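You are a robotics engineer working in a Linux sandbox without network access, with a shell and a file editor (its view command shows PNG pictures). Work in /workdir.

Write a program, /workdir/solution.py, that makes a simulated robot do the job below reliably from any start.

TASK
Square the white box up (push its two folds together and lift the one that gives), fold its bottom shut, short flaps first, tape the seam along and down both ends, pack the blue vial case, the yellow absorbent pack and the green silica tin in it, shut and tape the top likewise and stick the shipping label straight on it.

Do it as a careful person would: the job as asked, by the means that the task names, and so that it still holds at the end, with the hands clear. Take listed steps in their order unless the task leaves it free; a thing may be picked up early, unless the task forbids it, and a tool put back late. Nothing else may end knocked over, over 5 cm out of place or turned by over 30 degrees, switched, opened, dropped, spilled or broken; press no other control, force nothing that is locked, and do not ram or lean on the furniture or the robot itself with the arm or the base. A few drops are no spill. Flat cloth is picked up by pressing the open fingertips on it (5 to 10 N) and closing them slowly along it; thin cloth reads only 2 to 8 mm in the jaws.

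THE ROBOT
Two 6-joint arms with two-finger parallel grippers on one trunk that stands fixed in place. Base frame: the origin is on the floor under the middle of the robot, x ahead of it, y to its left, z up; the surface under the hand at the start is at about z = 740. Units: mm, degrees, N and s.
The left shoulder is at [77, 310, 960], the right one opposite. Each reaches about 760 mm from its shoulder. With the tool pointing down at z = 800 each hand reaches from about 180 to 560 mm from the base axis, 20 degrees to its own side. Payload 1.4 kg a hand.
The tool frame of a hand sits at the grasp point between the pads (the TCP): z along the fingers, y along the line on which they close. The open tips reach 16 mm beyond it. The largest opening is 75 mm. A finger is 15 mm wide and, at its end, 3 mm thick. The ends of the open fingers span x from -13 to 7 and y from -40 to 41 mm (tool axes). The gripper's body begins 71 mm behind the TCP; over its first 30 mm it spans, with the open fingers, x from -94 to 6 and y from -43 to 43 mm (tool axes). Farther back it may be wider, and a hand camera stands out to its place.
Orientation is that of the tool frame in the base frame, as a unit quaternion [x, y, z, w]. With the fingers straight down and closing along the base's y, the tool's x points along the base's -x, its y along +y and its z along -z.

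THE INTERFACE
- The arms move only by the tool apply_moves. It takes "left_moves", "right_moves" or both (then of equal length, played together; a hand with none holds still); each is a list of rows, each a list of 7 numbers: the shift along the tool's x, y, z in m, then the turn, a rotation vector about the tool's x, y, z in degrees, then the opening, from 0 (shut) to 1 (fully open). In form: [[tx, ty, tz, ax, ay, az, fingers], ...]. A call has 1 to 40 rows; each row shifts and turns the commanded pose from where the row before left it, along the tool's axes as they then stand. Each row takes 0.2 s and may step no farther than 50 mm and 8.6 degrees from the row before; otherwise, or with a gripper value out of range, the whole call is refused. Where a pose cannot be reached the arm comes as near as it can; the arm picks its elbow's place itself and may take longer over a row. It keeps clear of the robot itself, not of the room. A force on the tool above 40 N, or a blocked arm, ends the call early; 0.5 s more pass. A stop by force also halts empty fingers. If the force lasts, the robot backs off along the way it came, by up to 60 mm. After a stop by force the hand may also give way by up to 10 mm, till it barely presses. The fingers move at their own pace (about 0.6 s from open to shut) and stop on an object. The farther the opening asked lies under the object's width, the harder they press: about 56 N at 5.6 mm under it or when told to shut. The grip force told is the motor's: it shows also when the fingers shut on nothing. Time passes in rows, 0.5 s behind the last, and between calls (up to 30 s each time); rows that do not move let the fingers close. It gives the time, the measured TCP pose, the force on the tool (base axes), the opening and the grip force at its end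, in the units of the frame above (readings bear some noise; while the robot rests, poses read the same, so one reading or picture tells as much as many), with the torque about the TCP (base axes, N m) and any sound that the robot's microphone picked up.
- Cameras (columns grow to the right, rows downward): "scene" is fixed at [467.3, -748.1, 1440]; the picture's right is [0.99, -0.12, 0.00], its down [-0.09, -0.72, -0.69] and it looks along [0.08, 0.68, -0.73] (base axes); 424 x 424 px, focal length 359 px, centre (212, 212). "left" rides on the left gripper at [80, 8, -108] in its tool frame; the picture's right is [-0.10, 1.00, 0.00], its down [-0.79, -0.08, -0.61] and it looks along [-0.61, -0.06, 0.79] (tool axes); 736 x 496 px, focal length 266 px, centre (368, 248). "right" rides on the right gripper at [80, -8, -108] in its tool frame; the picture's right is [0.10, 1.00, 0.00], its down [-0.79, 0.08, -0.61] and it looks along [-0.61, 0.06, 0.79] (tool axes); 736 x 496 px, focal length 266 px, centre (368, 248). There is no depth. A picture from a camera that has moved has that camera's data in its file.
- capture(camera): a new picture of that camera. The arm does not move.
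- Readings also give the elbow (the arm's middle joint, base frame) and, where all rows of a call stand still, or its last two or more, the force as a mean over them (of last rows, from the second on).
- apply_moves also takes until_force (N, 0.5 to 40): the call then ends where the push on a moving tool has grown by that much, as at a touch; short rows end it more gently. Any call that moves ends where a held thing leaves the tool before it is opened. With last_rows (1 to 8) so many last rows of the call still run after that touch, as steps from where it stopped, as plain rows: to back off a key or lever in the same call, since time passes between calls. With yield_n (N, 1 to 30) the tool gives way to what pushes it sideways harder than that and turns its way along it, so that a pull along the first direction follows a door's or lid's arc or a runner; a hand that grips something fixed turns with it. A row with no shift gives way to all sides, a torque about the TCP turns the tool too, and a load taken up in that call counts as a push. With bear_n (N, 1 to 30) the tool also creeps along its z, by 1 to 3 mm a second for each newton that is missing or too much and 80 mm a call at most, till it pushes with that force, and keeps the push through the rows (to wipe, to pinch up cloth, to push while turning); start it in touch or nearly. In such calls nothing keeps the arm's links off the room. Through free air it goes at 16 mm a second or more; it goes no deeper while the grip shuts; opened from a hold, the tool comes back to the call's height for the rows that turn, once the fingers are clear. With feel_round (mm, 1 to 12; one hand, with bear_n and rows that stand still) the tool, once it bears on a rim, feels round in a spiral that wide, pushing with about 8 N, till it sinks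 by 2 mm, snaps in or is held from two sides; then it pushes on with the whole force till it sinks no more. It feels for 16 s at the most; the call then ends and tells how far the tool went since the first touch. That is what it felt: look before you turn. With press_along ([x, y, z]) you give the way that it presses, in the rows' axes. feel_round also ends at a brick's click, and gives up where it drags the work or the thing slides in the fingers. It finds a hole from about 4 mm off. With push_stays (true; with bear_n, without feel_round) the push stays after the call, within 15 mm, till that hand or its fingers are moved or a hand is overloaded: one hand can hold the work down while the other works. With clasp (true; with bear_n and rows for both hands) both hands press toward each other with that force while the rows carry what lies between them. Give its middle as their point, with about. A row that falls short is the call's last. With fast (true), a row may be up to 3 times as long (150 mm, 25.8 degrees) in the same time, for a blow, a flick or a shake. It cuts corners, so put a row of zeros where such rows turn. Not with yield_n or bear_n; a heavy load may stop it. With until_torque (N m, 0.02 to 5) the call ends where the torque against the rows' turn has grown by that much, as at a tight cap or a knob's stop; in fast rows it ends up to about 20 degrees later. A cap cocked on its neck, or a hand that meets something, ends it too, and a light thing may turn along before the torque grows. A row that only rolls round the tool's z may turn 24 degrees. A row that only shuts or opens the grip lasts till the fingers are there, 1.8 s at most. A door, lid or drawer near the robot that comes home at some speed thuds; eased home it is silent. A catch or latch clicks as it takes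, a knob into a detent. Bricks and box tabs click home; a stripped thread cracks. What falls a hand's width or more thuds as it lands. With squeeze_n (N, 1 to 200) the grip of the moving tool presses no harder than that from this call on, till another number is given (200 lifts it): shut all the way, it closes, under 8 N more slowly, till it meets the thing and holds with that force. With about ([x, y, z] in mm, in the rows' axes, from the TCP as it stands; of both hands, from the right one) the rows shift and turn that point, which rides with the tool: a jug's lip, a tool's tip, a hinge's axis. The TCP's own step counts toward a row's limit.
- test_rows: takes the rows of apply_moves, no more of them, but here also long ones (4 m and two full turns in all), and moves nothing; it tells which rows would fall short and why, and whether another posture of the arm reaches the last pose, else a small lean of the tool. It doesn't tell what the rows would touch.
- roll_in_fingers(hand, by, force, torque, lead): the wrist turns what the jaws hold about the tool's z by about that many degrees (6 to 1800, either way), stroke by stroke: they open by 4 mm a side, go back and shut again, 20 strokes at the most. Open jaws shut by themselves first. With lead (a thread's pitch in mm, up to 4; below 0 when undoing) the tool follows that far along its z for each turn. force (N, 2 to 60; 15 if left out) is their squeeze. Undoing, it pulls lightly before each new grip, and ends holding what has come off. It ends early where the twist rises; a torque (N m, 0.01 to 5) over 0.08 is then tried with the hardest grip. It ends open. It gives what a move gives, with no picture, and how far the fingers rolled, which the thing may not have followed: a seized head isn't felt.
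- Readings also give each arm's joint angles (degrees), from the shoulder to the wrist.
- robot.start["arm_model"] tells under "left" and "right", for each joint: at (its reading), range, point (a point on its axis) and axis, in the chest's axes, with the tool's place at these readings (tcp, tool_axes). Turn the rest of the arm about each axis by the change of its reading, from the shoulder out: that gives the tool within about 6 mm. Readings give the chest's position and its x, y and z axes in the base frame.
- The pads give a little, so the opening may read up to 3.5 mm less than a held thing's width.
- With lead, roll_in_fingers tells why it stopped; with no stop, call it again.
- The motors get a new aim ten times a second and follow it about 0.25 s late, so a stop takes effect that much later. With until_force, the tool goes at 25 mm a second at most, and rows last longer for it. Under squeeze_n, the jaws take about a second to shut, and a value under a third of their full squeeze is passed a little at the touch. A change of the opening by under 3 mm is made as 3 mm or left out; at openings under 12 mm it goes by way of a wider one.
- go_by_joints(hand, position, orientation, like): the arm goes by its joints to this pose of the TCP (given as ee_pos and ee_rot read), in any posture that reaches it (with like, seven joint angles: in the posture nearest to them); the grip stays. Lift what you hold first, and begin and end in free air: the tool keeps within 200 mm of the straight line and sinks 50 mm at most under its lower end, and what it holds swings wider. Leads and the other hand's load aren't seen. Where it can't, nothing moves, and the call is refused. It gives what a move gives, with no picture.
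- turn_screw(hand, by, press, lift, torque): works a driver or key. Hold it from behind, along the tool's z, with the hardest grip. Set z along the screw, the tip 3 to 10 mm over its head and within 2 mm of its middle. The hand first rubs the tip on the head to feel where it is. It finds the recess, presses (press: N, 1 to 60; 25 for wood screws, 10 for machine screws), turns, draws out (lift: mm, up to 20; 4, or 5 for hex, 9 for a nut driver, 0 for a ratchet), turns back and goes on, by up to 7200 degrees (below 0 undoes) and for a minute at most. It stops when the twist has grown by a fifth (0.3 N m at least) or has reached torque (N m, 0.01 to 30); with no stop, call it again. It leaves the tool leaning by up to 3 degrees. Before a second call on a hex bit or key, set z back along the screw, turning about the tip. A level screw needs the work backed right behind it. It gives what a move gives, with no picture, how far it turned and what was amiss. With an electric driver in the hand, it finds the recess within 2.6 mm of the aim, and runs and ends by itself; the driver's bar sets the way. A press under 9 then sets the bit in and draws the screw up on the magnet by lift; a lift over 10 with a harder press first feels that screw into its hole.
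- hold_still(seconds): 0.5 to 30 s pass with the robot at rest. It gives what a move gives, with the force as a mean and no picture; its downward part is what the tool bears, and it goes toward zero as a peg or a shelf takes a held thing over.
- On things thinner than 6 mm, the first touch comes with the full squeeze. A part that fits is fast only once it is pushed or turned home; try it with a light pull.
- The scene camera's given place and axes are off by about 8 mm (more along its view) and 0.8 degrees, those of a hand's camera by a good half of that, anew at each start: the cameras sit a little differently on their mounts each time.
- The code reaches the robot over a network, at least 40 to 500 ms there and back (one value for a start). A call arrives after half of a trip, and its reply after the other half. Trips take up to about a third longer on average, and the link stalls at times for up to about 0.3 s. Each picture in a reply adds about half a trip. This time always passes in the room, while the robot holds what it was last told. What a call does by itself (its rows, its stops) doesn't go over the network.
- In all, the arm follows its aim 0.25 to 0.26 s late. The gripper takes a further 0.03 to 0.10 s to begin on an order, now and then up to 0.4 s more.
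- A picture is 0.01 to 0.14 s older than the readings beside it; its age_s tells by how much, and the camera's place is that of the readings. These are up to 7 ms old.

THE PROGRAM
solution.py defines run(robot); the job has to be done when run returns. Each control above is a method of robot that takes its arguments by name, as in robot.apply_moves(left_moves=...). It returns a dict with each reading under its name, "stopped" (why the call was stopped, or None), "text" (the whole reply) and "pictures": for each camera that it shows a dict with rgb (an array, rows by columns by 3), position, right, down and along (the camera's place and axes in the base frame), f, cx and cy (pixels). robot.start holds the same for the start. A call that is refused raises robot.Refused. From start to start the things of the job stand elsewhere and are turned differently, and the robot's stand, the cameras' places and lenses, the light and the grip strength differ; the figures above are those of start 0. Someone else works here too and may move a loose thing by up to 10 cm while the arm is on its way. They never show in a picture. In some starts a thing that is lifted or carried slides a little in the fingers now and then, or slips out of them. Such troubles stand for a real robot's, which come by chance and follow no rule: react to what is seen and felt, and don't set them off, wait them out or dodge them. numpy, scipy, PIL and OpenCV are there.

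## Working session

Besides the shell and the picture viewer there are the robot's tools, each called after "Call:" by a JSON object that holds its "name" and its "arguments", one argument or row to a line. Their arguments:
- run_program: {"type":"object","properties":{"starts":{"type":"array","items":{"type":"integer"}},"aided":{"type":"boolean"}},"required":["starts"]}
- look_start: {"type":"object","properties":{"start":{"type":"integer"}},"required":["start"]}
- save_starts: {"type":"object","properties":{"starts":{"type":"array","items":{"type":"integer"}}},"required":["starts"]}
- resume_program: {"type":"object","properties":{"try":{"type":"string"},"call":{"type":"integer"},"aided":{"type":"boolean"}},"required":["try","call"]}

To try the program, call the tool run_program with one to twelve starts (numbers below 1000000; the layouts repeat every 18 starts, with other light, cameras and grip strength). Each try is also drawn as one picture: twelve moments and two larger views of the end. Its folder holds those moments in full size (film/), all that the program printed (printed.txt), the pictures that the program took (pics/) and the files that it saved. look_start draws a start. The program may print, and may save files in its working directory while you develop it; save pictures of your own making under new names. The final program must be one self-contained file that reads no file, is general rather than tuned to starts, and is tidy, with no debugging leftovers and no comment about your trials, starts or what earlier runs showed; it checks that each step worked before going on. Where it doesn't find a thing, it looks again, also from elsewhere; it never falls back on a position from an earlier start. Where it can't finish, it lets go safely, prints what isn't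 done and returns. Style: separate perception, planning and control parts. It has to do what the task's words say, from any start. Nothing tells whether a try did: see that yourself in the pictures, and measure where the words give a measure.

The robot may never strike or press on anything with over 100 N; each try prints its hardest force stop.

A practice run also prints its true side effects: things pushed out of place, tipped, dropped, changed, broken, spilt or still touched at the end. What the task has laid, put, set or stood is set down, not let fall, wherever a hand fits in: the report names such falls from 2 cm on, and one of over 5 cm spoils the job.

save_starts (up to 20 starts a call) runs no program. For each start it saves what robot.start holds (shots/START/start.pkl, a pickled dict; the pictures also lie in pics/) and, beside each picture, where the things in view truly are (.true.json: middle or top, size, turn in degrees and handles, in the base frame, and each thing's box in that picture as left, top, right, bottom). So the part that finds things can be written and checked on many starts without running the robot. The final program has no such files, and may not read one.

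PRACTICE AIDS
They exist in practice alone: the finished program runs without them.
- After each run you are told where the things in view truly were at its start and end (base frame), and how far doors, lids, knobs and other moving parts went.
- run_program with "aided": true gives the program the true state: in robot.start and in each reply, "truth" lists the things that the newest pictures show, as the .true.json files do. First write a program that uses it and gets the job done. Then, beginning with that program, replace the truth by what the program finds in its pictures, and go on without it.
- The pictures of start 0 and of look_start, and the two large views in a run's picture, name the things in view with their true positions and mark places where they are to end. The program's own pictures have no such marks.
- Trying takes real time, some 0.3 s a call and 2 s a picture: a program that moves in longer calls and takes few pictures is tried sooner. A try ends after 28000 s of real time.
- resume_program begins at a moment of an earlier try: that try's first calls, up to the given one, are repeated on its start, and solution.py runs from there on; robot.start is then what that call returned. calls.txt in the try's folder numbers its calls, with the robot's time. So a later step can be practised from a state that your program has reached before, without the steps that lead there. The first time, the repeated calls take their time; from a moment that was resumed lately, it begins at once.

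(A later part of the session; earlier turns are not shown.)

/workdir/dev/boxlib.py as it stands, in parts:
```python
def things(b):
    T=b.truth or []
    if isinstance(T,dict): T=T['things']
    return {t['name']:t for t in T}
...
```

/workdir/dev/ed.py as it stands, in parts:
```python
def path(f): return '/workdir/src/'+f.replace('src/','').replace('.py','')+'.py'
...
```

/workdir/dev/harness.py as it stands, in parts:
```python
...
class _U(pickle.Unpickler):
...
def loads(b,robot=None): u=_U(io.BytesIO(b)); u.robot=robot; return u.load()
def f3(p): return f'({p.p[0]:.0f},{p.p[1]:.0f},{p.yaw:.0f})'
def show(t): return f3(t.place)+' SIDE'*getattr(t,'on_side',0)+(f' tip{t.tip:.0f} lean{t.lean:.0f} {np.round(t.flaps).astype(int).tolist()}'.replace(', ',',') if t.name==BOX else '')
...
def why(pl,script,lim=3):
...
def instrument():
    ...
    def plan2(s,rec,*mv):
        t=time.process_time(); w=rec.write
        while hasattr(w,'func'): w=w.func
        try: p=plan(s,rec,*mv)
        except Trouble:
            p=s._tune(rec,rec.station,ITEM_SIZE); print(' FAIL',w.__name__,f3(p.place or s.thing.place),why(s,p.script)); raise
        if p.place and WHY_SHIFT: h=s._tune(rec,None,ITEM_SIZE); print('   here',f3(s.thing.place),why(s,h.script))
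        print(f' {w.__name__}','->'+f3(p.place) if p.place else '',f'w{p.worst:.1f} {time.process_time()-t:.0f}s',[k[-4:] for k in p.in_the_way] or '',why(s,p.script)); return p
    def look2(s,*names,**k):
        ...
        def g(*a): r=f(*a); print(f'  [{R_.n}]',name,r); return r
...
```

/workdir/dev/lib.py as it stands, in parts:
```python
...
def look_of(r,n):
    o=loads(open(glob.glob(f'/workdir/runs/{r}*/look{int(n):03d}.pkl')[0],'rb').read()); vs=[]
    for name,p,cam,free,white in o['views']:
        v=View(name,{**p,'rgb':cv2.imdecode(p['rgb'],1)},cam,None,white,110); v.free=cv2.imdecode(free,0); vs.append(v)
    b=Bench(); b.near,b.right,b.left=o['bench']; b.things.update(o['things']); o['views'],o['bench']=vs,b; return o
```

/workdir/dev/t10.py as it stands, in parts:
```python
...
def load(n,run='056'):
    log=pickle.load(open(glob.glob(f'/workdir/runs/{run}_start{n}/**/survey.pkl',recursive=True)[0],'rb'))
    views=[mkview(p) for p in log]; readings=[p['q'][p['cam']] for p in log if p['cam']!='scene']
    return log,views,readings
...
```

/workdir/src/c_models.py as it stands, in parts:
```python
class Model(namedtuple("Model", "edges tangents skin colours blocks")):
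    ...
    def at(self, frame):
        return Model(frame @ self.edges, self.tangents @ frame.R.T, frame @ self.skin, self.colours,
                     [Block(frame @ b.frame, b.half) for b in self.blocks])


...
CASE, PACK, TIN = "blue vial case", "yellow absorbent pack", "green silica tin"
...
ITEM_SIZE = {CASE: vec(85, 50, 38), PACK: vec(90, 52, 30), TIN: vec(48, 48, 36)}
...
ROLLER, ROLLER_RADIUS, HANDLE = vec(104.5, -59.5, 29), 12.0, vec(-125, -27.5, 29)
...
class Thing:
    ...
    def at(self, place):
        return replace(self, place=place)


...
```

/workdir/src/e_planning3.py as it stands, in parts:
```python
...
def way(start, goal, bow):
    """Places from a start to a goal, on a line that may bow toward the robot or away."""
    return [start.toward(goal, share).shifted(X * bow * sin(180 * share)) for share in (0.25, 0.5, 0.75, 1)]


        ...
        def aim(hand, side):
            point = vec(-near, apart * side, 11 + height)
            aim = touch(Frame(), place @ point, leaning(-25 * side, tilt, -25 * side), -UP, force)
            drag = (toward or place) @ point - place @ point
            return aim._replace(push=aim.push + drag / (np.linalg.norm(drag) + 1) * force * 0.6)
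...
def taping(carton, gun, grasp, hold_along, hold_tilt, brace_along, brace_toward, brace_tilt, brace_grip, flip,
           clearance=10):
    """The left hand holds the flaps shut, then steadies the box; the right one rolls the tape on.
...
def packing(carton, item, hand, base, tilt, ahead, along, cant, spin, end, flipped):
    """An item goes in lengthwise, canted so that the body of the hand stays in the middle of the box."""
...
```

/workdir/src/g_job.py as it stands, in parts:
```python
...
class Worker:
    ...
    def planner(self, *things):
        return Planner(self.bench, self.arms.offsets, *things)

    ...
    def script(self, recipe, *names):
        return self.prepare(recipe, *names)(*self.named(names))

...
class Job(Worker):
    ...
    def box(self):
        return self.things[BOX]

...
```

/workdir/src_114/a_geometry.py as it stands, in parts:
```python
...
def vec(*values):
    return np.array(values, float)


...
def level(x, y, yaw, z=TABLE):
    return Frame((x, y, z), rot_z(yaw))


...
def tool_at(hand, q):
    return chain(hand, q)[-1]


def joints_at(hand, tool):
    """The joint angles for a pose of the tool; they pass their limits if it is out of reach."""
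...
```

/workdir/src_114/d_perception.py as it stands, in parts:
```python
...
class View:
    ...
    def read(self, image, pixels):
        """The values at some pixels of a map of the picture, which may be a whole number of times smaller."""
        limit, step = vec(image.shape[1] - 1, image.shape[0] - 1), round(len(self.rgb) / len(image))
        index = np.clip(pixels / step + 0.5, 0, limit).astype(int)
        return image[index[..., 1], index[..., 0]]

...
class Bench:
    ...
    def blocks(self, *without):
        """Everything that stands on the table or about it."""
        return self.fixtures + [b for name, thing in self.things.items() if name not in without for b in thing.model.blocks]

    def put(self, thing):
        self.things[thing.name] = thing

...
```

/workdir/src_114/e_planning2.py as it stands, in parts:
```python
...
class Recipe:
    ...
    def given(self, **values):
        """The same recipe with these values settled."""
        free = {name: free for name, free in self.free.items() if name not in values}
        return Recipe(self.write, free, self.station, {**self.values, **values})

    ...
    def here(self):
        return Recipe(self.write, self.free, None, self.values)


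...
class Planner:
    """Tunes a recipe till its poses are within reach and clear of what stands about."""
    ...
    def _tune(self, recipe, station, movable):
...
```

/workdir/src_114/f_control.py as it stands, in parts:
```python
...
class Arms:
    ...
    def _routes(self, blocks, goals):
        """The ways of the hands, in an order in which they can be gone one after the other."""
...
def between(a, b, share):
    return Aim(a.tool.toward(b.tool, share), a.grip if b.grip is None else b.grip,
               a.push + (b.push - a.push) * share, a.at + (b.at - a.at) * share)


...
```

Call:
{"name": "run_program", "arguments": {
  "starts": [44,45,46,47,48,49,50,51],
  "aided": true
}}

```text
start 44: the program ran to its end; ended at 1247 s after 574 calls; force stops 0; side effects: none; picture: runs/122_start44/film.png
truly, at the start (base frame, mm): white box middle [464.0, -11.0, 742.0], turned -112.0 degrees; blue vial case middle [363.0, 235.0, 759.0], turned -110.0 degrees; white box inside top [422.0, 5.0, 818.0], turned -112.0 degrees; yellow absorbent pack middle [465.0, 426.0, 755.0], turned -24.0 degrees; green silica tin middle [313.0, -290.0, 758.0], turned -86.0 degrees; shipping label middle [485.0, 254.0, 815.0], turned -72.0 degrees; label feeder middle [510.0, 262.0, 777.0], turned -72.0 degrees; white box back bottom flap middle [325.0, -118.0, 751.0], turned to 0.0 degrees (shut 90.0, open 0.0); white box right bottom flap middle [316.0, -152.0, 744.0], turned to -0.0 degrees (shut 90.0, open 0.0); white box left bottom flap middle [398.0, 53.0, 748.0], turned to 0.0 degrees (shut 90.0, open 0.0); white box back wall middle [408.0, -151.0, 751.0], turned to 178.0 degrees (shut 90.0, open 0.0); white box front bottom flap middle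 [381.0, 22.0, 742.0], turned to 0.0 degrees (shut 90.0, open 0.0); white box right wall middle [395.0, -183.0, 744.0], turned to 2.0 degrees (shut 90.0, open 0.0); white box left wall middle [477.0, 21.0, 748.0], turned to 2.0 degrees (shut 90.0, open 0.0); white box back top flap middle [490.0, -184.0, 751.0], turned to 0.0 degrees (shut 90.0, open 0.0); white box right top flap middle [474.0, -215.0, 744.0], turned to -0.0 degrees (shut 90.0, open 0.0)
truly, at the end (base frame, mm): white box middle [544.0, -136.0, 792.0], turned -48.0 degrees; shipping label middle [464.0, -207.0, 845.0], turned -139.0 degrees; white box back top flap middle [458.0, -214.0, 843.0], turned to 90.3 degrees (shut 90.0, open 0.0); white box left top flap middle [438.0, -133.0, 839.0], turned to 90.0 degrees (shut 90.0, open 0.0); white box back wall middle [430.0, -239.0, 792.0], turned to 90.4 degrees (shut 90.0, open 0.0); white box left wall middle [412.0, -104.0, 792.0], turned to 89.6 degrees (shut 90.0, open 0.0); white box front top flap middle [515.0, -161.0, 843.0], turned to 90.2 degrees (shut 90.0, open 0.0); white box right top flap middle [536.0, -242.0, 839.0], turned to 90.0 degrees (shut 90.0, open 0.0); white box back bottom flap middle [458.0, -214.0, 742.0], turned to 90.0 degrees (shut 90.0, open 0.0); label feeder middle [510.0, 262.0, 777.0], turned -72.0 degrees; white box right wall middle [562.0, -270.0, 792.0], turned to 89.6 degrees (shut 90.0, open 0.0); red tape gun middle [554.0, -413.0, 769.0], turned -6.0 degrees
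truly, parts that move: white box back bottom flap turns from 90 (shut) to 0 (open) degrees: 0 at the start, -1.5 to 90.3 on the way, 90 at the end; white box right bottom flap turns from 90 (shut) to 0 (open) degrees: -0 at the start, -0.2 to 135.3 on the way, 89.7 at the end; white box left bottom flap turns from 90 (shut) to 0 (open) degrees: 0 at the start, -0.9 to 151.1 on the way, 89.7 at the end; white box back wall turns from 90 (shut) to 0 (open) degrees: 178 at the start, 66.1 to 178 on the way, 90.4 at the end; white box front bottom flap turns from 90 (shut) to 0 (open) degrees: 0 at the start, -1.5 to 90.3 on the way, 90 at the end; white box right wall turns from 90 (shut) to 0 (open) degrees: 2 at the start, 2 to 113.9 on the way, 89.6 at the end; white box left wall turns from 90 (shut) to 0 (open) degrees: 2 at the start, 2 to 113.9 on the way, 89.6 at the end; white box back top flap turns from 90 (shut) to 0 (open) degrees: 0 at the start, 0 to 90.3 on the way, 90.3 at the end
[461] A try failed, as the tape gun has slid in the fingers.
[574] END cpu 171

start 45: the program ran to its end; ended at 1596 s after 668 calls; force stops 0; side effects: none; picture: runs/122_start45/film.png
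truly, at the start (base frame, mm): white box middle [469.0, -30.0, 742.0], turned -100.0 degrees; blue vial case middle [522.0, 163.0, 759.0], turned -77.0 degrees; white box inside top [425.0, -23.0, 818.0], turned -100.0 degrees; yellow absorbent pack middle [420.0, 164.0, 755.0], turned -8.0 degrees; green silica tin middle [500.0, -321.0, 758.0], turned -121.0 degrees; shipping label middle [586.0, 293.0, 815.0], turned -76.0 degrees; white box back bottom flap middle [356.0, -163.0, 751.0], turned to 0.0 degrees (shut 90.0, open 0.0); white box right bottom flap middle [354.0, -198.0, 744.0], turned to -0.0 degrees (shut 90.0, open 0.0); white box back wall middle [444.0, -178.0, 751.0], turned to 178.0 degrees (shut 90.0, open 0.0); white box front bottom flap middle [382.0, -15.0, 742.0], turned to 0.0 degrees (shut 90.0, open 0.0); white box right wall middle [438.0, -213.0, 744.0], turned to 2.0 degrees (shut 90.0, open 0.0); white box left bottom flap middle [392.0, 19.0, 748.0], turned to 0.0 degrees (shut 90.0, open 0.0); white box left wall middle [475.0, 4.0, 748.0], turned to 2.0 degrees (shut 90.0, open 0.0); white box back top flap middle [531.0, -193.0, 751.0], turned to 0.0 degrees (shut 90.0, open 0.0); white box front top flap middle [557.0, -46.0, 742.0], turned to 0.0 degrees (shut 90.0, open 0.0); white box left top flap middle [559.0, -10.0, 748.0], turned to 0.0 degrees (shut 90.0, open 0.0)
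truly, at the end (base frame, mm): white box middle [540.0, -108.0, 792.0], turned -47.0 degrees; shipping label middle [462.0, -187.0, 845.0], turned -134.0 degrees; white box back top flap middle [459.0, -190.0, 843.0], turned to 90.3 degrees (shut 90.0, open 0.0); white box left top flap middle [436.0, -107.0, 839.0], turned to 90.0 degrees (shut 90.0, open 0.0); white box back wall middle [431.0, -215.0, 792.0], turned to 91.9 degrees (shut 90.0, open 0.0); white box left wall middle [410.0, -79.0, 792.0], turned to 88.1 degrees (shut 90.0, open 0.0); white box front top flap middle [512.0, -134.0, 843.0], turned to 90.3 degrees (shut 90.0, open 0.0); white box right top flap middle [535.0, -217.0, 839.0], turned to 90.0 degrees (shut 90.0, open 0.0); white box back bottom flap middle [459.0, -190.0, 742.0], turned to 90.0 degrees (shut 90.0, open 0.0); white box right wall middle [561.0, -244.0, 792.0], turned to 88.1 degrees (shut 90.0, open 0.0); label feeder middle [611.0, 299.0, 777.0], turned -76.0 degrees; red tape gun middle [555.0, -485.0, 769.0], turned 11.0 degrees
truly, parts that move: white box back bottom flap turns from 90 (shut) to 0 (open) degrees: 0 at the start, -1.5 to 90.3 on the way, 90 at the end; white box right bottom flap turns from 90 (shut) to 0 (open) degrees: -0 at the start, -1.7 to 136.7 on the way, 89.7 at the end; white box back wall turns from 90 (shut) to 0 (open) degrees: 178 at the start, 66 to 178 on the way, 91.9 at the end; white box front bottom flap turns from 90 (shut) to 0 (open) degrees: 0 at the start, -1.5 to 90.3 on the way, 90 at the end; white box right wall turns from 90 (shut) to 0 (open) degrees: 2 at the start, 2 to 114 on the way, 88.1 at the end; white box left bottom flap turns from 90 (shut) to 0 (open) degrees: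 0 at the start, -0.6 to 152.1 on the way, 89.7 at the end; white box left wall turns from 90 (shut) to 0 (open) degrees: 2 at the start, 2 to 114 on the way, 88.1 at the end; white box back top flap turns from 90 (shut) to 0 (open) degrees: 0 at the start, 0 to 90.3 on the way, 90.3 at the end
[518] A try failed, as the tape gun has slid in the fingers.
[555] A try failed, as the tape gun has slid in the fingers.
[668] END cpu 209

start 46: the program ran to its end; ended at 1267 s after 615 calls; force stops 0; side effects: none; picture: runs/122_start46/film.png
truly, at the start (base frame, mm): white box middle [546.0, 53.0, 742.0], turned -111.0 degrees; blue vial case middle [511.0, 359.0, 759.0], turned 153.0 degrees; white box inside top [504.0, 69.0, 818.0], turned -111.0 degrees; yellow absorbent pack middle [439.0, 251.0, 755.0], turned 165.0 degrees; green silica tin middle [420.0, -279.0, 758.0], turned -77.0 degrees; shipping label middle [726.0, 295.0, 815.0], turned -93.0 degrees; white box back bottom flap middle [410.0, -56.0, 751.0], turned to 0.0 degrees (shut 90.0, open 0.0); white box right bottom flap middle [401.0, -90.0, 744.0], turned to -0.0 degrees (shut 90.0, open 0.0); white box back wall middle [493.0, -87.0, 751.0], turned to 178.0 degrees (shut 90.0, open 0.0); white box front bottom flap middle [462.0, 84.0, 742.0], turned to 0.0 degrees (shut 90.0, open 0.0); white box back top flap middle [576.0, -119.0, 751.0], turned to 0.0 degrees (shut 90.0, open 0.0); white box left bottom flap middle [478.0, 116.0, 748.0], turned to 0.0 degrees (shut 90.0, open 0.0); white box left wall middle [558.0, 86.0, 748.0], turned to 2.0 degrees (shut 90.0, open 0.0); white box front top flap middle [629.0, 22.0, 742.0], turned to 0.0 degrees (shut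 90.0, open 0.0); white box left top flap middle [638.0, 56.0, 748.0], turned to 0.0 degrees (shut 90.0, open 0.0)
truly, at the end (base frame, mm): white box middle [541.0, -145.0, 792.0], turned -45.0 degrees; shipping label middle [465.0, -219.0, 845.0], turned -135.0 degrees; white box back top flap middle [460.0, -227.0, 843.0], turned to 90.3 degrees (shut 90.0, open 0.0); white box left top flap middle [435.0, -147.0, 839.0], turned to 90.0 degrees (shut 90.0, open 0.0); white box back wall middle [432.0, -254.0, 792.0], turned to 90.4 degrees (shut 90.0, open 0.0); white box left wall middle [408.0, -120.0, 792.0], turned to 89.6 degrees (shut 90.0, open 0.0); white box front top flap middle [514.0, -172.0, 843.0], turned to 90.3 degrees (shut 90.0, open 0.0); red tape gun middle [639.0, -371.0, 769.0], turned -6.0 degrees
truly, parts that move: white box back bottom flap turns from 90 (shut) to 0 (open) degrees: 0 at the start, -1.4 to 90.3 on the way, 90 at the end; white box right bottom flap turns from 90 (shut) to 0 (open) degrees: -0 at the start, -0.5 to 132 on the way, 89.7 at the end; white box back wall turns from 90 (shut) to 0 (open) degrees: 178 at the start, 65.1 to 178 on the way, 90.4 at the end; white box front bottom flap turns from 90 (shut) to 0 (open) degrees: 0 at the start, -1 to 90.3 on the way, 90 at the end; white box back top flap turns from 90 (shut) to 0 (open) degrees: 0 at the start, -1.8 to 90.3 on the way, 90.3 at the end; white box left bottom flap turns from 90 (shut) to 0 (open) degrees: 0 at the start, 0 to 150.2 on the way, 89.7 at the end; white box left wall turns from 90 (shut) to 0 (open) degrees: 2 at the start, 2 to 114.9 on the way, 89.6 at the end; white box front top flap turns from 90 (shut) to 0 (open) degrees: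 0 at the start, -9.7 to 90.3 on the way, 90.3 at the end
[502] A try failed, as the tape gun has slid in the fingers.
[615] END cpu 183

start 47: the program ran to its end; ended at 1230 s after 581 calls; force stops 0; side effects: none; picture: runs/122_start47/film.png
truly, at the start (base frame, mm): white box middle [522.0, 157.0, 742.0], turned -80.0 degrees; blue vial case middle [495.0, 439.0, 759.0], turned -166.0 degrees; white box inside top [478.0, 149.0, 818.0], turned -80.0 degrees; yellow absorbent pack middle [380.0, 366.0, 755.0], turned -58.0 degrees; green silica tin middle [520.0, -168.0, 758.0], turned -86.0 degrees; shipping label middle [627.0, 423.0, 815.0], turned -80.0 degrees; white box back bottom flap middle [462.0, -6.0, 751.0], turned to 0.0 degrees (shut 90.0, open 0.0); white box front bottom flap middle [435.0, 141.0, 742.0], turned to 0.0 degrees (shut 90.0, open 0.0); white box left bottom flap middle [432.0, 176.0, 748.0], turned to 0.0 degrees (shut 90.0, open 0.0); white box right bottom flap middle [472.0, -40.0, 744.0], turned to -0.0 degrees (shut 90.0, open 0.0); white box back wall middle [549.0, 10.0, 751.0], turned to 178.0 degrees (shut 90.0, open 0.0); white box left wall middle [516.0, 192.0, 748.0], turned to 2.0 degrees (shut 90.0, open 0.0); white box back top flap middle [637.0, 26.0, 751.0], turned to 0.0 degrees (shut 90.0, open 0.0); white box front top flap middle [610.0, 173.0, 742.0], turned to 0.0 degrees (shut 90.0, open 0.0); white box left top flap middle [599.0, 207.0, 748.0], turned to 0.0 degrees (shut 90.0, open 0.0)
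truly, at the end (base frame, mm): white box middle [539.0, -6.0, 792.0], turned -63.0 degrees; shipping label middle [438.0, -61.0, 845.0], turned -154.0 degrees; white box back top flap middle [437.0, -59.0, 843.0], turned to 90.2 degrees (shut 90.0, open 0.0); white box back wall middle [403.0, -77.0, 792.0], turned to 90.8 degrees (shut 90.0, open 0.0); white box left top flap middle [438.0, 25.0, 839.0], turned to 89.9 degrees (shut 90.0, open 0.0); white box left wall middle [420.0, 59.0, 792.0], turned to 89.2 degrees (shut 90.0, open 0.0); white box right top flap middle [504.0, -107.0, 839.0], turned to 89.9 degrees (shut 90.0, open 0.0); white box right wall middle [521.0, -141.0, 792.0], turned to 89.2 degrees (shut 90.0, open 0.0); white box front top flap middle [505.0, -23.0, 843.0], turned to 90.2 degrees (shut 90.0, open 0.0); white box back bottom flap middle [437.0, -59.0, 742.0], turned to 90.0 degrees (shut 90.0, open 0.0); red tape gun middle [566.0, -297.0, 769.0], turned 20.0 degrees
truly, parts that move: white box back bottom flap turns from 90 (shut) to 0 (open) degrees: 0 at the start, -1.4 to 90.3 on the way, 90 at the end; white box front bottom flap turns from 90 (shut) to 0 (open) degrees: 0 at the start, -0.5 to 90.3 on the way, 90 at the end; white box left bottom flap turns from 90 (shut) to 0 (open) degrees: 0 at the start, -0.1 to 150.2 on the way, 89.7 at the end; white box right bottom flap turns from 90 (shut) to 0 (open) degrees: -0 at the start, -0.2 to 133 on the way, 89.7 at the end; white box back wall turns from 90 (shut) to 0 (open) degrees: 178 at the start, 65.3 to 178 on the way, 90.8 at the end; white box left wall turns from 90 (shut) to 0 (open) degrees: 2 at the start, 2 to 114.7 on the way, 89.2 at the end; white box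 back top flap turns from 90 (shut) to 0 (open) degrees: 0 at the start, 0 to 90.3 on the way, 90.2 at the end; white box front top flap turns from 90 (shut) to 0 (open) degrees: 0 at the start, -0.8 to 90.3 on the way, 90.2 at the end
[581] END cpu 185

start 48: the program ran to its end; ended at 1530 s after 615 calls; force stops 0; side effects: none; picture: runs/122_start48/film.png
truly, at the start (base frame, mm): white box middle [445.0, -75.0, 742.0], turned -90.0 degrees; blue vial case middle [428.0, 196.0, 759.0], turned 84.0 degrees; white box inside top [400.0, -75.0, 818.0], turned -90.0 degrees; yellow absorbent pack middle [333.0, 262.0, 755.0], turned -173.0 degrees; green silica tin middle [350.0, -415.0, 758.0], turned -90.0 degrees; shipping label middle [565.0, 190.0, 815.0], turned -90.0 degrees; white box back bottom flap middle [356.0, -225.0, 751.0], turned to 0.0 degrees (shut 90.0, open 0.0); white box back wall middle [445.0, -225.0, 751.0], turned to 178.0 degrees (shut 90.0, open 0.0); white box front bottom flap middle [356.0, -75.0, 742.0], turned to 0.0 degrees (shut 90.0, open 0.0); white box left bottom flap middle [360.0, -40.0, 748.0], turned to 0.0 degrees (shut 90.0, open 0.0); white box left wall middle [445.0, -40.0, 748.0], turned to 2.0 degrees (shut 90.0, open 0.0); white box back top flap middle [534.0, -225.0, 751.0], turned to 0.0 degrees (shut 90.0, open 0.0); white box front top flap middle [534.0, -75.0, 742.0], turned to 0.0 degrees (shut 90.0, open 0.0); white box left top flap middle [530.0, -40.0, 748.0], turned to 0.0 degrees (shut 90.0, open 0.0); red tape gun middle [479.0, -496.0, 769.0], turned 10.0 degrees; label feeder middle [591.0, 190.0, 777.0], turned -90.0 degrees
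truly, at the end (base frame, mm): white box middle [570.0, -124.0, 792.0], turned -47.0 degrees; shipping label middle [492.0, -194.0, 845.0], turned -138.0 degrees; white box back top flap middle [487.0, -204.0, 843.0], turned to 90.3 degrees (shut 90.0, open 0.0); white box left top flap middle [464.0, -123.0, 839.0], turned to 90.0 degrees (shut 90.0, open 0.0); white box back wall middle [459.0, -230.0, 792.0], turned to 90.4 degrees (shut 90.0, open 0.0); white box left wall middle [438.0, -96.0, 792.0], turned to 89.6 degrees (shut 90.0, open 0.0); white box front top flap middle [543.0, -151.0, 843.0], turned to 90.2 degrees (shut 90.0, open 0.0); white box right top flap middle [565.0, -231.0, 839.0], turned to 90.0 degrees (shut 90.0, open 0.0); label feeder middle [591.0, 190.0, 777.0], turned -90.0 degrees; red tape gun middle [478.0, -497.0, 769.0], turned 10.0 degrees
truly, parts that move: white box back bottom flap turns from 90 (shut) to 0 (open) degrees: 0 at the start, -1.5 to 90.3 on the way, 90 at the end; white box back wall turns from 90 (shut) to 0 (open) degrees: 178 at the start, 69 to 178 on the way, 90.4 at the end; white box front bottom flap turns from 90 (shut) to 0 (open) degrees: 0 at the start, -1.5 to 90.3 on the way, 90 at the end; white box left bottom flap turns from 90 (shut) to 0 (open) degrees: 0 at the start, -0.8 to 151.7 on the way, 89.8 at the end; white box left wall turns from 90 (shut) to 0 (open) degrees: 2 at the start, 2 to 111 on the way, 89.6 at the end; white box back top flap turns from 90 (shut) to 0 (open) degrees: 0 at the start, 0 to 90.3 on the way, 90.3 at the end; white box front top flap turns from 90 (shut) to 0 (open) degrees: 0 at the start, -4.8 to 90.3 on the way, 90.2 at the end; white box left top flap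 turns from 90 (shut) to 0 (open) degrees: 0 at the start, -0.6 to 151.1 on the way, 90 at the end
[483] A try failed, as the tape gun has slipped from the fingers.
[496]  FAIL taking_gun (521,-439,81) marg1@ready0=47 xtures/0@take2=11
[615] END cpu 173

start 49: the program ran to its end; ended at 1699 s after 727 calls; force stops 0; side effects: none; picture: runs/122_start49/film.png
truly, at the start (base frame, mm): white box middle [446.0, 158.0, 742.0], turned -92.0 degrees; blue vial case middle [506.0, 449.0, 759.0], turned 71.0 degrees; white box inside top [402.0, 160.0, 818.0], turned -92.0 degrees; yellow absorbent pack middle [381.0, 355.0, 755.0], turned 88.0 degrees; green silica tin middle [397.0, -228.0, 758.0], turned -85.0 degrees; shipping label middle [638.0, 315.0, 815.0], turned -94.0 degrees; white box back bottom flap middle [351.0, 12.0, 751.0], turned to 0.0 degrees (shut 90.0, open 0.0); white box left bottom flap middle [363.0, 197.0, 748.0], turned to 0.0 degrees (shut 90.0, open 0.0); white box back wall middle [440.0, 8.0, 751.0], turned to 178.0 degrees (shut 90.0, open 0.0); white box front bottom flap middle [358.0, 162.0, 742.0], turned to 0.0 degrees (shut 90.0, open 0.0); white box left wall middle [448.0, 193.0, 748.0], turned to 2.0 degrees (shut 90.0, open 0.0); white box back top flap middle [529.0, 5.0, 751.0], turned to 0.0 degrees (shut 90.0, open 0.0); white box left top flap middle [533.0, 190.0, 748.0], turned to 0.0 degrees (shut 90.0, open 0.0); white box front top flap middle [535.0, 154.0, 742.0], turned to 0.0 degrees (shut 90.0, open 0.0); label feeder middle [663.0, 313.0, 777.0], turned -94.0 degrees
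truly, at the end (base frame, mm): white box middle [543.0, -7.0, 792.0], turned -63.0 degrees; shipping label middle [442.0, -54.0, 845.0], turned -153.0 degrees; white box back top flap middle [441.0, -61.0, 843.0], turned to 90.2 degrees (shut 90.0, open 0.0); white box back wall middle [407.0, -78.0, 792.0], turned to 90.8 degrees (shut 90.0, open 0.0); white box right top flap middle [508.0, -108.0, 839.0], turned to 89.9 degrees (shut 90.0, open 0.0); white box left top flap middle [442.0, 23.0, 839.0], turned to 89.9 degrees (shut 90.0, open 0.0); white box left wall middle [424.0, 57.0, 792.0], turned to 89.2 degrees (shut 90.0, open 0.0); white box right wall middle [525.0, -142.0, 792.0], turned to 89.2 degrees (shut 90.0, open 0.0); white box front top flap middle [509.0, -24.0, 843.0], turned to 90.2 degrees (shut 90.0, open 0.0); white box back bottom flap middle [441.0, -61.0, 742.0], turned to 90.0 degrees (shut 90.0, open 0.0); red tape gun middle [571.0, -277.0, 769.0], turned 27.0 degrees; label feeder middle [663.0, 313.0, 777.0], turned -94.0 degrees
truly, parts that move: white box back bottom flap turns from 90 (shut) to 0 (open) degrees: 0 at the start, -4.5 to 90.3 on the way, 90 at the end; white box left bottom flap turns from 90 (shut) to 0 (open) degrees: 0 at the start, -0.8 to 153.2 on the way, 89.7 at the end; white box back wall turns from 90 (shut) to 0 (open) degrees: 178 at the start, 65.6 to 178 on the way, 90.8 at the end; white box front bottom flap turns from 90 (shut) to 0 (open) degrees: 0 at the start, -3.9 to 90.3 on the way, 90 at the end; white box left wall turns from 90 (shut) to 0 (open) degrees: 2 at the start, 2 to 114.4 on the way, 89.2 at the end; white box back top flap turns from 90 (shut) to 0 (open) degrees: 0 at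 the start, -0.3 to 90.3 on the way, 90.2 at the end; white box left top flap turns from 90 (shut) to 0 (open) degrees: 0 at the start, -1.6 to 151.8 on the way, 89.9 at the end; white box front top flap turns from 90 (shut) to 0 (open) degrees: 0 at the start, -0.3 to 90.3 on the way, 90.2 at the end
[333] A try failed, as the tape does not cover the seam.
[727] END cpu 256

start 50: the program ran to its end; ended at 1473 s after 808 calls; force stops 0; side effects: none; picture: runs/122_start50/film.png
truly, at the start (base frame, mm): white box middle [455.0, -44.0, 742.0], turned -83.0 degrees; blue vial case middle [514.0, 340.0, 759.0], turned 24.0 degrees; white box inside top [410.0, -49.0, 818.0], turned -83.0 degrees; yellow absorbent pack middle [352.0, 200.0, 755.0], turned -90.0 degrees; green silica tin middle [313.0, -320.0, 758.0], turned -84.0 degrees; shipping label middle [446.0, 176.0, 815.0], turned -99.0 degrees; white box front bottom flap middle [366.0, -55.0, 742.0], turned to 0.0 degrees (shut 90.0, open 0.0); white box left bottom flap middle [366.0, -19.0, 748.0], turned to 0.0 degrees (shut 90.0, open 0.0); white box back bottom flap middle [384.0, -203.0, 751.0], turned to 0.0 degrees (shut 90.0, open 0.0); white box left wall middle [451.0, -9.0, 748.0], turned to 2.0 degrees (shut 90.0, open 0.0); white box back wall middle [472.0, -193.0, 751.0], turned to 178.0 degrees (shut 90.0, open 0.0); white box left top flap middle [535.0, 0.0, 748.0], turned to 0.0 degrees (shut 90.0, open 0.0); white box front top flap middle [543.0, -34.0, 742.0], turned to 0.0 degrees (shut 90.0, open 0.0); white box back top flap middle [560.0, -183.0, 751.0], turned to 0.0 degrees (shut 90.0, open 0.0); label feeder middle [472.0, 172.0, 777.0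], turned -99.0 degrees
truly, at the end (base frame, mm): white box middle [469.0, -20.0, 792.0], turned -92.0 degrees; blue vial case middle [425.0, -21.0, 766.0], turned -90.0 degrees; yellow absorbent pack middle [359.0, 447.0, 755.0], turned -90.0 degrees; green silica tin middle [313.0, -505.0, 758.0], turned -83.0 degrees; shipping label middle [446.0, 176.0, 815.0], turned -99.0 degrees; white box right top flap middle [389.0, -129.0, 877.0], turned to 0.4 degrees (shut 90.0, open 0.0); white box right wall middle [388.0, -129.0, 792.0], turned to 89.8 degrees (shut 90.0, open 0.0); white box back top flap middle [316.0, -15.0, 881.0], turned to 1.2 degrees (shut 90.0, open 0.0); label feeder middle [472.0, 172.0, 777.0], turned -99.0 degrees; white box front top flap middle [469.0, -20.0, 881.0], turned to -0.7 degrees (shut 90.0, open 0.0); white box back wall middle [315.0, -15.0, 792.0], turned to 90.2 degrees (shut 90.0, open 0.0); white box right bottom flap middle [390.0, -91.0, 746.0], turned to 89.9 degrees (shut 90.0, open 0.0); white box back bottom flap middle [353.0, -16.0, 742.0], turned to 90.2 degrees (shut 90.0, open 0.0); white box left wall middle [395.0, 94.0, 792.0], turned to 89.8 degrees (shut 90.0, open 0.0); white box left top flap middle [395.0, 94.0, 877.0], turned to 0.6 degrees (shut 90.0, open 0.0); white box front bottom flap middle [431.0, -18.0, 742.0], turned to 90.2 degrees (shut 90.0, open 0.0)
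truly, parts that move: white box front bottom flap turns from 90 (shut) to 0 (open) degrees: 0 at the start, -1.5 to 90.3 on the way, 90.2 at the end; white box left bottom flap turns from 90 (shut) to 0 (open) degrees: 0 at the start, -0.4 to 150 on the way, 89.9 at the end; white box back bottom flap turns from 90 (shut) to 0 (open) degrees: 0 at the start, -1.5 to 90.3 on the way, 90.2 at the end; white box left wall turns from 90 (shut) to 0 (open) degrees: 2 at the start, 2 to 111.3 on the way, 89.8 at the end; white box back wall turns from 90 (shut) to 0 (open) degrees: 178 at the start, 68.7 to 178 on the way, 90.2 at the end; white box left top flap turns from 90 (shut) to 0 (open) degrees: 0 at the start, 0 to 0.8 on the way, 0.6 at the end; white box front top flap turns from 90 (shut) to 0 (open) degrees: 0 at the start, -5.2 to 1.6 on the way, -0.7 at the end; white box back top flap turns from 90 (shut) to 0 (open) degrees: 0 at the start, 0 to 2 on the way, 1.2 at the end
[324]  FAIL packing (360,-14,98) marg1@above5=4 feeder/0@take2=10
[348]  FAIL packing (378,52,120) marg1@above5=9 edge@ready0=4 feeder/3@ready0=10
[368]  FAIL packing (378,52,120) marg1@above5=9 edge@ready0=4 feeder/3@ready0=10
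[388] A try failed, as there is no room to pack the yellow absorbent pack.
[398]  FAIL packing (378,52,120) marg1@above5=9 edge@ready0=4 feeder/3@ready0=10
[418]  FAIL packing (372,3,74) marg1@above5=8 body1@lower8=10
[438]  FAIL packing (373,2,73) marg1@above5=9 body1@lower8=10
[458] A try failed, as there is no room to pack the yellow absorbent pack.
[468]  FAIL packing (378,52,120) marg1@above5=9 edge@ready0=4 feeder/3@ready0=10
[488]  FAIL packing (378,52,120) marg1@above5=9 edge@ready0=4 feeder/3@ready0=10
[508]  FAIL packing (373,3,74) marg1@above5=8 body1@lower8=10
[528] A try failed, as there is no room to pack the yellow absorbent pack.
[538]  FAIL packing (378,52,120) marg1@above5=9 edge@ready0=4 feeder/3@ready0=10
[558]  FAIL packing (372,2,74) marg1@above5=8 body1@lower8=10
[578]  FAIL packing (378,52,120) marg1@above5=9 edge@ready0=4 feeder/3@ready0=10
[598] A try failed, as there is no room to pack the yellow absorbent pack.
[608]  FAIL packing (373,2,74) marg1@above5=8 body1@lower8=10
[628]  FAIL packing (371,3,75) marg1@above5=8 body1@lower8=10
[648]  FAIL packing (371,2,75) marg1@above5=8 body1@lower8=10
[668] A try failed, as there is no room to pack the yellow absorbent pack.
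[678]  FAIL packing (373,2,74) marg1@above5=9 body1@lower8=10
[698]  FAIL packing (372,2,74) marg1@above5=8 body1@lower8=10
[718]  FAIL packing (378,51,120) marg1@above5=9 edge@ready0=4 feeder/3@ready0=10
[738] A try failed, as there is no room to pack the yellow absorbent pack.
[748]  FAIL packing (378,51,120) marg1@above5=9 edge@ready0=4 feeder/3@ready0=10
[768]  FAIL packing (378,51,120) marg1@above5=9 edge@ready0=4 feeder/3@ready0=10
[788]  FAIL packing (378,51,120) marg1@above5=9 edge@ready0=4 feeder/3@ready0=10
[808] A try failed, as there is no room to pack the yellow absorbent pack.
[808] ERR Trouble('7 tries in a row failed') ['persist:2568']

start 51: the program ran to its end; ended at 678 s after 408 calls; force stops 0; side effects: parcel gun on the floor; picture: runs/122_start51/film.png
truly, at the start (base frame, mm): white box middle [445.0, 125.0, 742.0], turned -90.0 degrees; blue vial case middle [632.0, 219.0, 759.0], turned 148.0 degrees; white box inside top [400.0, 125.0, 818.0], turned -90.0 degrees; yellow absorbent pack middle [339.0, 291.0, 755.0], turned -93.0 degrees; green silica tin middle [350.0, -215.0, 758.0], turned -90.0 degrees; shipping label middle [565.0, 390.0, 815.0], turned -90.0 degrees; white box back bottom flap middle [356.0, -25.0, 751.0], turned to 0.0 degrees (shut 90.0, open 0.0); white box left bottom flap middle [360.0, 160.0, 748.0], turned to 0.0 degrees (shut 90.0, open 0.0); white box back wall middle [445.0, -25.0, 751.0], turned to 178.0 degrees (shut 90.0, open 0.0); white box front bottom flap middle [356.0, 125.0, 742.0], turned to 0.0 degrees (shut 90.0, open 0.0); white box left wall middle [445.0, 160.0, 748.0], turned to 2.0 degrees (shut 90.0, open 0.0); white box back top flap middle [534.0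, -25.0, 751.0], turned to 0.0 degrees (shut 90.0, open 0.0); white box left top flap middle [530.0, 160.0, 748.0], turned to 0.0 degrees (shut 90.0, open 0.0); white box front top flap middle [534.0, 125.0, 742.0], turned to 0.0 degrees (shut 90.0, open 0.0); label feeder middle [591.0, 390.0, 777.0], turned -90.0 degrees; red tape gun middle [479.0, -296.0, 769.0], turned 10.0 degrees
truly, at the end (base frame, mm): white box middle [444.0, -226.0, 866.0], turned -37.0 degrees; blue vial case middle [420.0, 459.0, 759.0], turned 112.0 degrees; white box inside top [491.0, -165.0, 911.0], turned -37.0 degrees; yellow absorbent pack middle [339.0, 291.0, 755.0], turned -93.0 degrees; green silica tin middle [350.0, -215.0, 758.0], turned -90.0 degrees; shipping label middle [565.0, 390.0, 815.0], turned -90.0 degrees; white box front bottom flap middle [461.0, -204.0, 943.0], turned to 46.6 degrees (shut 90.0, open 0.0); white box right bottom flap middle [551.0, -210.0, 915.0], turned to 87.5 degrees (shut 90.0, open 0.0); white box front top flap middle [445.0, -225.0, 778.0], turned to 1.8 degrees (shut 90.0, open 0.0); white box left bottom flap middle [433.0, -121.0, 915.0], turned to 87.5 degrees (shut 90.0, open 0.0); white box back bottom flap middle [523.0, -127.0, 943.0], turned to 46.4 degrees (shut 90.0, open 0.0); label feeder middle [591.0, 390.0, 777.0], turned -90.0 degrees; white box right top flap middle [581.0, -233.0, 782.0], turned to 0.1 degrees (shut 90.0, open 0.0); white box left wall middle [403.0, -97.0, 866.0], turned to 89.0 degrees (shut 90.0, open 0.0); white box back wall middle [539.0, -105.0, 866.0], turned to 91.0 degrees (shut 90.0, open 0.0); white box left top flap middle [403.0, -97.0, 782.0], turned to 0.0 degrees (shut 90.0, open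 0.0)
truly, parts that move: white box back bottom flap turns from 90 (shut) to 0 (open) degrees: 0 at the start, -1.4 to 90.3 on the way, 46.4 at the end; white box left bottom flap turns from 90 (shut) to 0 (open) degrees: 0 at the start, -0.9 to 150.6 on the way, 87.5 at the end; white box back wall turns from 90 (shut) to 0 (open) degrees: 178 at the start, 66.3 to 178 on the way, 91 at the end; white box front bottom flap turns from 90 (shut) to 0 (open) degrees: 0 at the start, 0 to 90.3 on the way, 46.6 at the end; white box left wall turns from 90 (shut) to 0 (open) degrees: 2 at the start, 2 to 113.7 on the way, 89 at the end; white box back top flap turns from 90 (shut) to 0 (open) degrees: 0 at the start, -0.2 to 1.9 on the way, 0.7 at the end; white box left top flap turns from 90 (shut) to 0 (open) degrees: 0 at the start, 0 to 0 on the way, 0 at the end; white box front top flap turns from 90 (shut) to 0 (open) degrees: 0 at the start, -0.2 to 1.8 on the way, 1.8 at the end
[234] A try failed, as a move was stopped: stopped in row 13 (right hand): the held thing left the tool; the commanded pose is now the measured one.
[263] A try failed, as the tape gun is not to be seen.
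[292] A try failed, as the tape gun is not to be seen.
[321] A try failed, as the tape gun is not to be seen.
[350] A try failed, as the tape gun is not to be seen.
[379] A try failed, as the tape gun is not to be seen.
[408] A try failed, as the tape gun is not to be seen.
[408] ERR Trouble('7 tries in a row failed') ['persist:2568']
```

```bash
cd /workdir && grep -n "slide_in\|heard\|A try" runs/122_start51/log.txt | head -8 | cut -c1-160; grep "pick_up\| tape " runs/122_start51/moves.txt | tail -4 | cut -c1-140; echo; grep -n "slide_in\|A try\|thud" runs/122_start48/log.txt | cut -c1-120; grep "^48[0-3] " runs/122_start48/moves.txt | cut -c1-140; for s in 44 45 46 47 49 50; do echo -n "$s: "; grep "slide_in" runs/122_start$s/log.txt | awk '{printf "%s%.1f ", $1, $3}'; echo; done; grep -n "^22[89] \|^23[0-5] " runs/122_start51/calls.txt; grep -n "^45[89] \|^46[0-3] " runs/114_start26/calls.txt; grep -n "^39[0-5] " runs/104_start37/calls.txt
```

```text
62:  [231] slide_in_jaws 2.398111740746375
64:  [232] heard thud, thud stopped stopped in row 13 (right hand): the held thing left the tool; the commanded pose is now the measured one
65:A try failed, as a move was stopped: stopped in row 13 (right hand): the held thing left the tool; the commanded pose is now the measured one.
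73:A try failed, as the tape gun is not to be seen.
81:A try failed, as the tape gun is not to be seen.
89:A try failed, as the tape gun is not to be seen.
97:A try failed, as the tape gun is not to be seen.
105:A try failed, as the tape gun is not to be seen.
228 pick_up 6r | r at [506 -510 747] off [0.4 -0.4 -1.7] 0d ask [0 0 0] push [0 -1 1] F [0 0 1] w 52.8
229 pick_up 2r | r at [506 -510 747] off [0.8 0.1 -1.4] 0d ask [0 0 0] push [0 -1 1] F [2 -3 4] w 21.8
230 pick_up 6r | r at [506 -510 807] off [2.4 -0.1 -3.3] 0d ask [0 0 0] push [-1 0 8] F [-1 -1 -6] w 21.8
234 tape 38r | r at [667 -278 1079] off [-91. -248. -187.4] 120d ask [0 0 0] push [0 0 0] F [1 0 0] w 0.0 | l at [421 -117 1018] off [-6.3 2

55:  [206] slide_in_jaws 0.7489838969290734
57:  [208] slide_in_jaws 1.4401866837802932
150:A try failed, as the tape gun has slipped from the fingers.
164:  [528] slide_in_jaws 4.002718270652455
166:  [530] slide_in_jaws 2.908350521880403
481 pick_up 6r | r at [498 -504 747] off [-4.5 1.4 1.3] 0d ask [0 0 0] push [0 1 -1] F [-2 0 1] w 52.5
482 pick_up 2r | r at [498 -504 747] off [-2.2 1.9 0.8] 1d ask [0 0 0] push [-2 1 0] F [2 -1 0] w 21.8
483 pick_up 6r | r at [498 -504 807] off [-1.9 6.9 2.1] 2d ask [0 0 0] push [-2 0 5] F [1 -1 -2] w 12.5
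44: [188]2.7 [190]2.2 [459]2.5 [461]11.3 [485]3.6 [487]3.4 
45: [236]5.6 [238]4.7 [518]9.3 [553]2.8 [555]8.2 [579]3.5 [581]2.3 
46: [205]1.5 [207]1.3 [502]30.4 [526]1.8 [528]1.3 
47: [212]1.4 [214]1.3 [480]2.6 [482]2.7 
49: [297]3.5 [299]3.8 [355]3.1 [357]3.1 [626]1.7 [628]2.0 
50: [210]1.8 [212]2.1 
228:228 498.4 s apply_moves
229:229 499.6 s apply_moves
230:230 501.4 s apply_moves
231:231 501.5 s capture
232:232 506.7 s apply_moves
233:233 507.5 s go_by_joints
234:234 508.3 s go_by_joints
235:235 509.0 s go_by_joints
458:458 1028.2 s apply_moves
459:459 1029.7 s apply_moves
460:460 1031.7 s apply_moves
461:461 1037.4 s apply_moves
462:462 1038.3 s go_by_joints
463:463 1039.2 s go_by_joints
390:390 938.8 s apply_moves
391:391 940.1 s apply_moves
392:392 942.1 s apply_moves
393:393 951.9 s apply_moves
394:394 952.8 s go_by_joints
395:395 953.7 s go_by_joints
```

```bash
cd /workdir && export OMP_NUM_THREADS=1 && cat > dev/t1.py <<'EOF'
import sys; sys.path.insert(0,'dev'); from lib import *
for r,n in (('122_start51',231),('122_start47',480)):
    o=look_of(r,n); b=o['bench']; job=o['job']; arms=job.arms
    gun,grasp=arms.load['right']; print(r,b.near,b.right,b.left,show(gun),show(job.box))
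    plan=job.planner(job.box,gun).plan(taping.given(grasp=grasp).here())
    goals=plan.script['ready'][0].aims
    goals={h:between(arms.aim[h],g,1.0) for h,g in goals.items()}
    routes=dict(arms._routes([*b.blocks(),b.table],goals)); way=routes['right']
    for q in [joints_at('right',arms.aim['right'].tool),*way[1::3],way[-1]]:
        t=tool_at('right',q); g=t@grasp.inverse
        print(q.round().astype(int),'hand',t.p.round(),'hub',(g@vec(0,0,30)).round(),'roller',(g@ROLLER).round(),'up',g.R[:,2].round(1))
EOF
python dev/t1.py; python - <<'EOF'
import glob,sys
sys.path.insert(0,'/workdir/dev'); from lib import *
o={}
for f in sorted(glob.glob('/workdir/runs/1[012]*/cp_1.pkl')):
    b=loads(open(f,'rb').read())[1].bench; o[int(f.split('start')[1].split('/')[0])%18]=(int(b.right),int(b.left))
print(sorted(o.items()))
EOF
```

```text
122_start51 265 -480 765 (521,-425,61) (491,-172,142) tip0 lean1 [90,90,45,45]
[-36  60  54  67 -15  83] hand [ 504. -513.  821.] hub [ 521. -425.  830.] roller [ 624. -362.  829.] up [-0.  0.  1.]
[-36  60  51  64 -18  72] hand [ 523. -518.  842.] hub [ 522. -428.  848.] roller [ 610. -347.  859.] up [-0.2  0.   1. ]
[-35  59  47  59 -23  55] hand [ 548. -526.  876.] hub [ 523. -440.  867.] roller [ 581. -336.  884.] up [-0.4  0.1  0.9]
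[-35  58  42  55 -28  39] hand [ 570. -536.  912.] hub [ 527. -463.  879.] roller [ 551. -346.  887.] up [-0.7  0.1  0.8]
[-35  57  38  50 -33  22] hand [ 590. -547.  950.] hub [ 542. -497.  892.] roller [ 536. -378.  875.] up [-0.8  0.   0.6]
[-30  55  37  45 -42   6] hand [ 625. -489.  991.] hub [ 580. -470.  915.] roller [ 540. -366.  869.] up [-0.9 -0.2  0.4]
[-21  52  38  40 -51 -11] hand [ 652. -392. 1035.] hub [ 629. -401.  948.] roller [ 571. -328.  873.] up [-0.8 -0.5  0.2]
[-12  49  38  36 -61 -27] hand [ 659. -290. 1083.] hub [ 672. -312.  996.] roller [ 623. -273.  894.] up [-0.6 -0.8 -0. ]
[-12  49  38  36 -61 -27] hand [ 659. -290. 1083.] hub [ 672. -312.  996.] roller [ 623. -273.  894.] up [-0.6 -0.8 -0. ]
122_start47 305 -465 780 (514,-409,61) (495,-176,136) tip0 lean0 [90,90,45,46]
[-35  56  63  63 -15  84] hand [ 497. -497.  821.] hub [ 514. -409.  830.] roller [ 617. -347.  829.] up [-0. -0.  1.]
[-33  54  60  56 -19  72] hand [ 536. -492.  857.] hub [ 530. -402.  859.] roller [ 614. -317.  875.] up [-0.3  0.1  1. ]
[-30  50  56  47 -26  55] hand [ 585. -479.  919.] hub [ 552. -398.  897.] roller [ 593. -286.  916.] up [-0.6  0.1  0.8]
[-27  47  52  38 -33  37] hand [ 625. -460.  990.] hub [ 582. -403.  935.] roller [ 579. -283.  929.] up [-0.9 -0.   0.5]
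[-24  44  48  28 -39  19] hand [ 653. -435. 1069.] hub [ 624. -412.  987.] roller [ 597. -305.  938.] up [-1.  -0.2  0.2]
[-20  41  51  19 -46   1] hand [ 666. -396. 1102.] hub [ 659. -402. 1012.] roller [ 626. -322.  928.] up [-0.9 -0.4 -0. ]
[-16  39  67  10 -54 -16] hand [ 655. -334. 1032.] hub [ 661. -355.  944.] roller [ 617. -301.  846.] up [-0.8 -0.6  0. ]
[-14  39  73   7 -57 -22] hand [ 647. -313. 1010.] hub [ 658. -336.  923.] roller [ 614. -291.  821.] up [-0.7 -0.7  0. ]
[(0, (-690, 560)), (1, (-575, 680)), (2, (-640, 615)), (3, (-480, 770)), (4, (-615, 630)), (5, (-510, 740)), (6, (-575, 670)), (7, (-565, 690)), (8, (-560, 690)), (9, (-635, 620)), (10, (-510, 745)), (11, (-465, 780)), (12, (-670, 580)), (13, (-460, 795)), (14, (-610, 635)), (15, (-480, 765)), (16, (-620, 640)), (17, (-625, 625))]
```

```bash
cd /workdir && export OMP_NUM_THREADS=1 && grep -n "pack\|packing\|setting\|shifting" runs/122_start50/log.txt | sed -n 1,32p | cut -c1-130; cat > dev/t1.py <<'EOF'
import sys; sys.path.insert(0,'dev'); from lib import *
o=look_of('122_start50',398); b=o['bench']; job=o['job']
print({k:show(v) for k,v in b.things.items()})
item=b.things[PACK]
for yaw in range(-90,90,30):
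    it=item.at(level(*item.place.p[:2],yaw)); b.put(it); pl=Planner(b,job.arms.offsets,job.box,it)
    rec=packing.given(hand='left',base=0); t=time.time()
    for st in (None,rec.station):
        p=pl._tune(rec,st,ITEM_SIZE); print(yaw,f3(p.place or job.box.place),f'{p.worst:.1f}',{k:round(float(v)) for k,v in p.values.items()},why(pl,p.script),f'{time.time()-t:.0f}s',flush=True)
EOF
python dev/t1.py
```

```text
13: setting_aside  w0.0 0s  
18: shifting  w2.3 0s  
42: shifting  w0.6 2s  
74: shifting  w0.6 1s  
83: shifting  w0.2 0s  
90:   pack the blue vial case
91: packing  w0.2 0s  
99:   pack the yellow absorbent pack
100: FAIL packing (360,-14,98) marg1@above5=4 feeder/0@take2=10
101: setting_aside  w3.6 1s  feeder/0@ready0=4
102:  [328] t pack (363,279,-89) T (364,274,-91) z755 1s
103: setting_aside  w0.0 0s  
104:  [332] t pack (363,283,-91) T (364,274,-91) z755 0s
105:  [336] t pack (363,284,-91) T (364,274,-91) z755 0s
106:  [348] t pack (353,453,-90) T (357,444,-91) z755 0s
107: FAIL packing (378,52,120) marg1@above5=9 edge@ready0=4 feeder/3@ready0=10
108: setting_aside  w0.0 0s  
109:  [352] t pack (353,454,-91) T (357,444,-91) z755 0s
110:  [356] t pack (352,454,-90) T (357,444,-91) z755 0s
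111:  [368] t pack (353,454,-90) T (356,446,-91) z755 0s
112: FAIL packing (378,52,120) marg1@above5=9 edge@ready0=4 feeder/3@ready0=10
113: setting_aside  w0.0 0s  
114:  [372] t pack (352,455,-90) T (356,446,-91) z755 0s
115:  [376] t pack (352,456,-90) T (356,446,-91) z755 0s
116:  [388] t pack (354,456,-91) T (357,447,-92) z755 0s
117:A try failed, as there is no room to pack the yellow absorbent pack.
120: FAIL packing (378,52,120) marg1@above5=9 edge@ready0=4 feeder/3@ready0=10
121: setting_aside  w0.0 0s  
122:  [402] t pack (353,457,-91) T (357,447,-92) z755 0s
123:  [406] t pack (352,457,-91) T (357,447,-92) z755 0s
124:  [418] t pack (354,455,-91) T (358,446,-92) z755 0s
125: FAIL packing (372,3,74) marg1@above5=8 body1@lower8=10
{'label feeder': '(472,181,-8)', 'leaflet': '(658,23,8)', 'box': '(395,-10,89) tip0 lean0 [0,0,0,0]', 'green silica tin': '(325,-503,1)', 'tape gun': '(515,-414,63)', 'yellow absorbent pack': '(354,456,-91)'}
-90 (395,-10,89) 15.6 {'tilt': 12, 'ahead': 5, 'along': 0, 'cant': 15, 'spin': 0, 'end': 0, 'flipped': 1} marg1@lower7=16 body1@lower8=15 0s
-90 (378,52,120) 9.8 {'tilt': 9, 'ahead': 9, 'along': -3, 'cant': 16, 'spin': -22, 'end': 0, 'flipped': 0} marg1@above5=9 edge@ready0=4 feeder/3@ready0=10 5s
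-60 (395,-10,89) 15.6 {'tilt': 12, 'ahead': 5, 'along': 0, 'cant': 15, 'spin': 0, 'end': 0, 'flipped': 1} marg1@lower7=16 body1@lower8=15 0s
-60 (396,-12,125) 0.9 {'tilt': 19, 'ahead': 20, 'along': -7, 'cant': 13, 'spin': 0, 'end': 0, 'flipped': 0}  3s
-30 (395,-10,89) 15.6 {'tilt': 12, 'ahead': 5, 'along': 0, 'cant': 15, 'spin': 0, 'end': 180, 'flipped': 1} marg1@lower7=16 body1@lower8=15 0s
-30 (396,-12,125) 0.9 {'tilt': 19, 'ahead': 20, 'along': -7, 'cant': 13, 'spin': 0, 'end': 0, 'flipped': 0}  3s
0 (395,-10,89) 15.6 {'tilt': 12, 'ahead': 5, 'along': 0, 'cant': 15, 'spin': 0, 'end': 180, 'flipped': 1} marg1@lower7=16 body1@lower8=15 0s
0 (390,-17,121) 2.3 {'tilt': 19, 'ahead': 20, 'along': -7, 'cant': 14, 'spin': 0, 'end': 0, 'flipped': 0}  1s
30 (395,-10,89) 15.6 {'tilt': 12, 'ahead': 5, 'along': 0, 'cant': 15, 'spin': 0, 'end': 180, 'flipped': 1} marg1@lower7=16 body1@lower8=15 0s
30 (390,-17,121) 2.3 {'tilt': 19, 'ahead': 20, 'along': -7, 'cant': 14, 'spin': 0, 'end': 0, 'flipped': 0}  1s
60 (395,-10,89) 15.6 {'tilt': 12, 'ahead': 5, 'along': 0, 'cant': 15, 'spin': 0, 'end': 180, 'flipped': 1} marg1@lower7=16 body1@lower8=15 0s
60 (390,-17,121) 2.3 {'tilt': 19, 'ahead': 20, 'along': -7, 'cant': 14, 'spin': 0, 'end': 0, 'flipped': 0}  1s
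```

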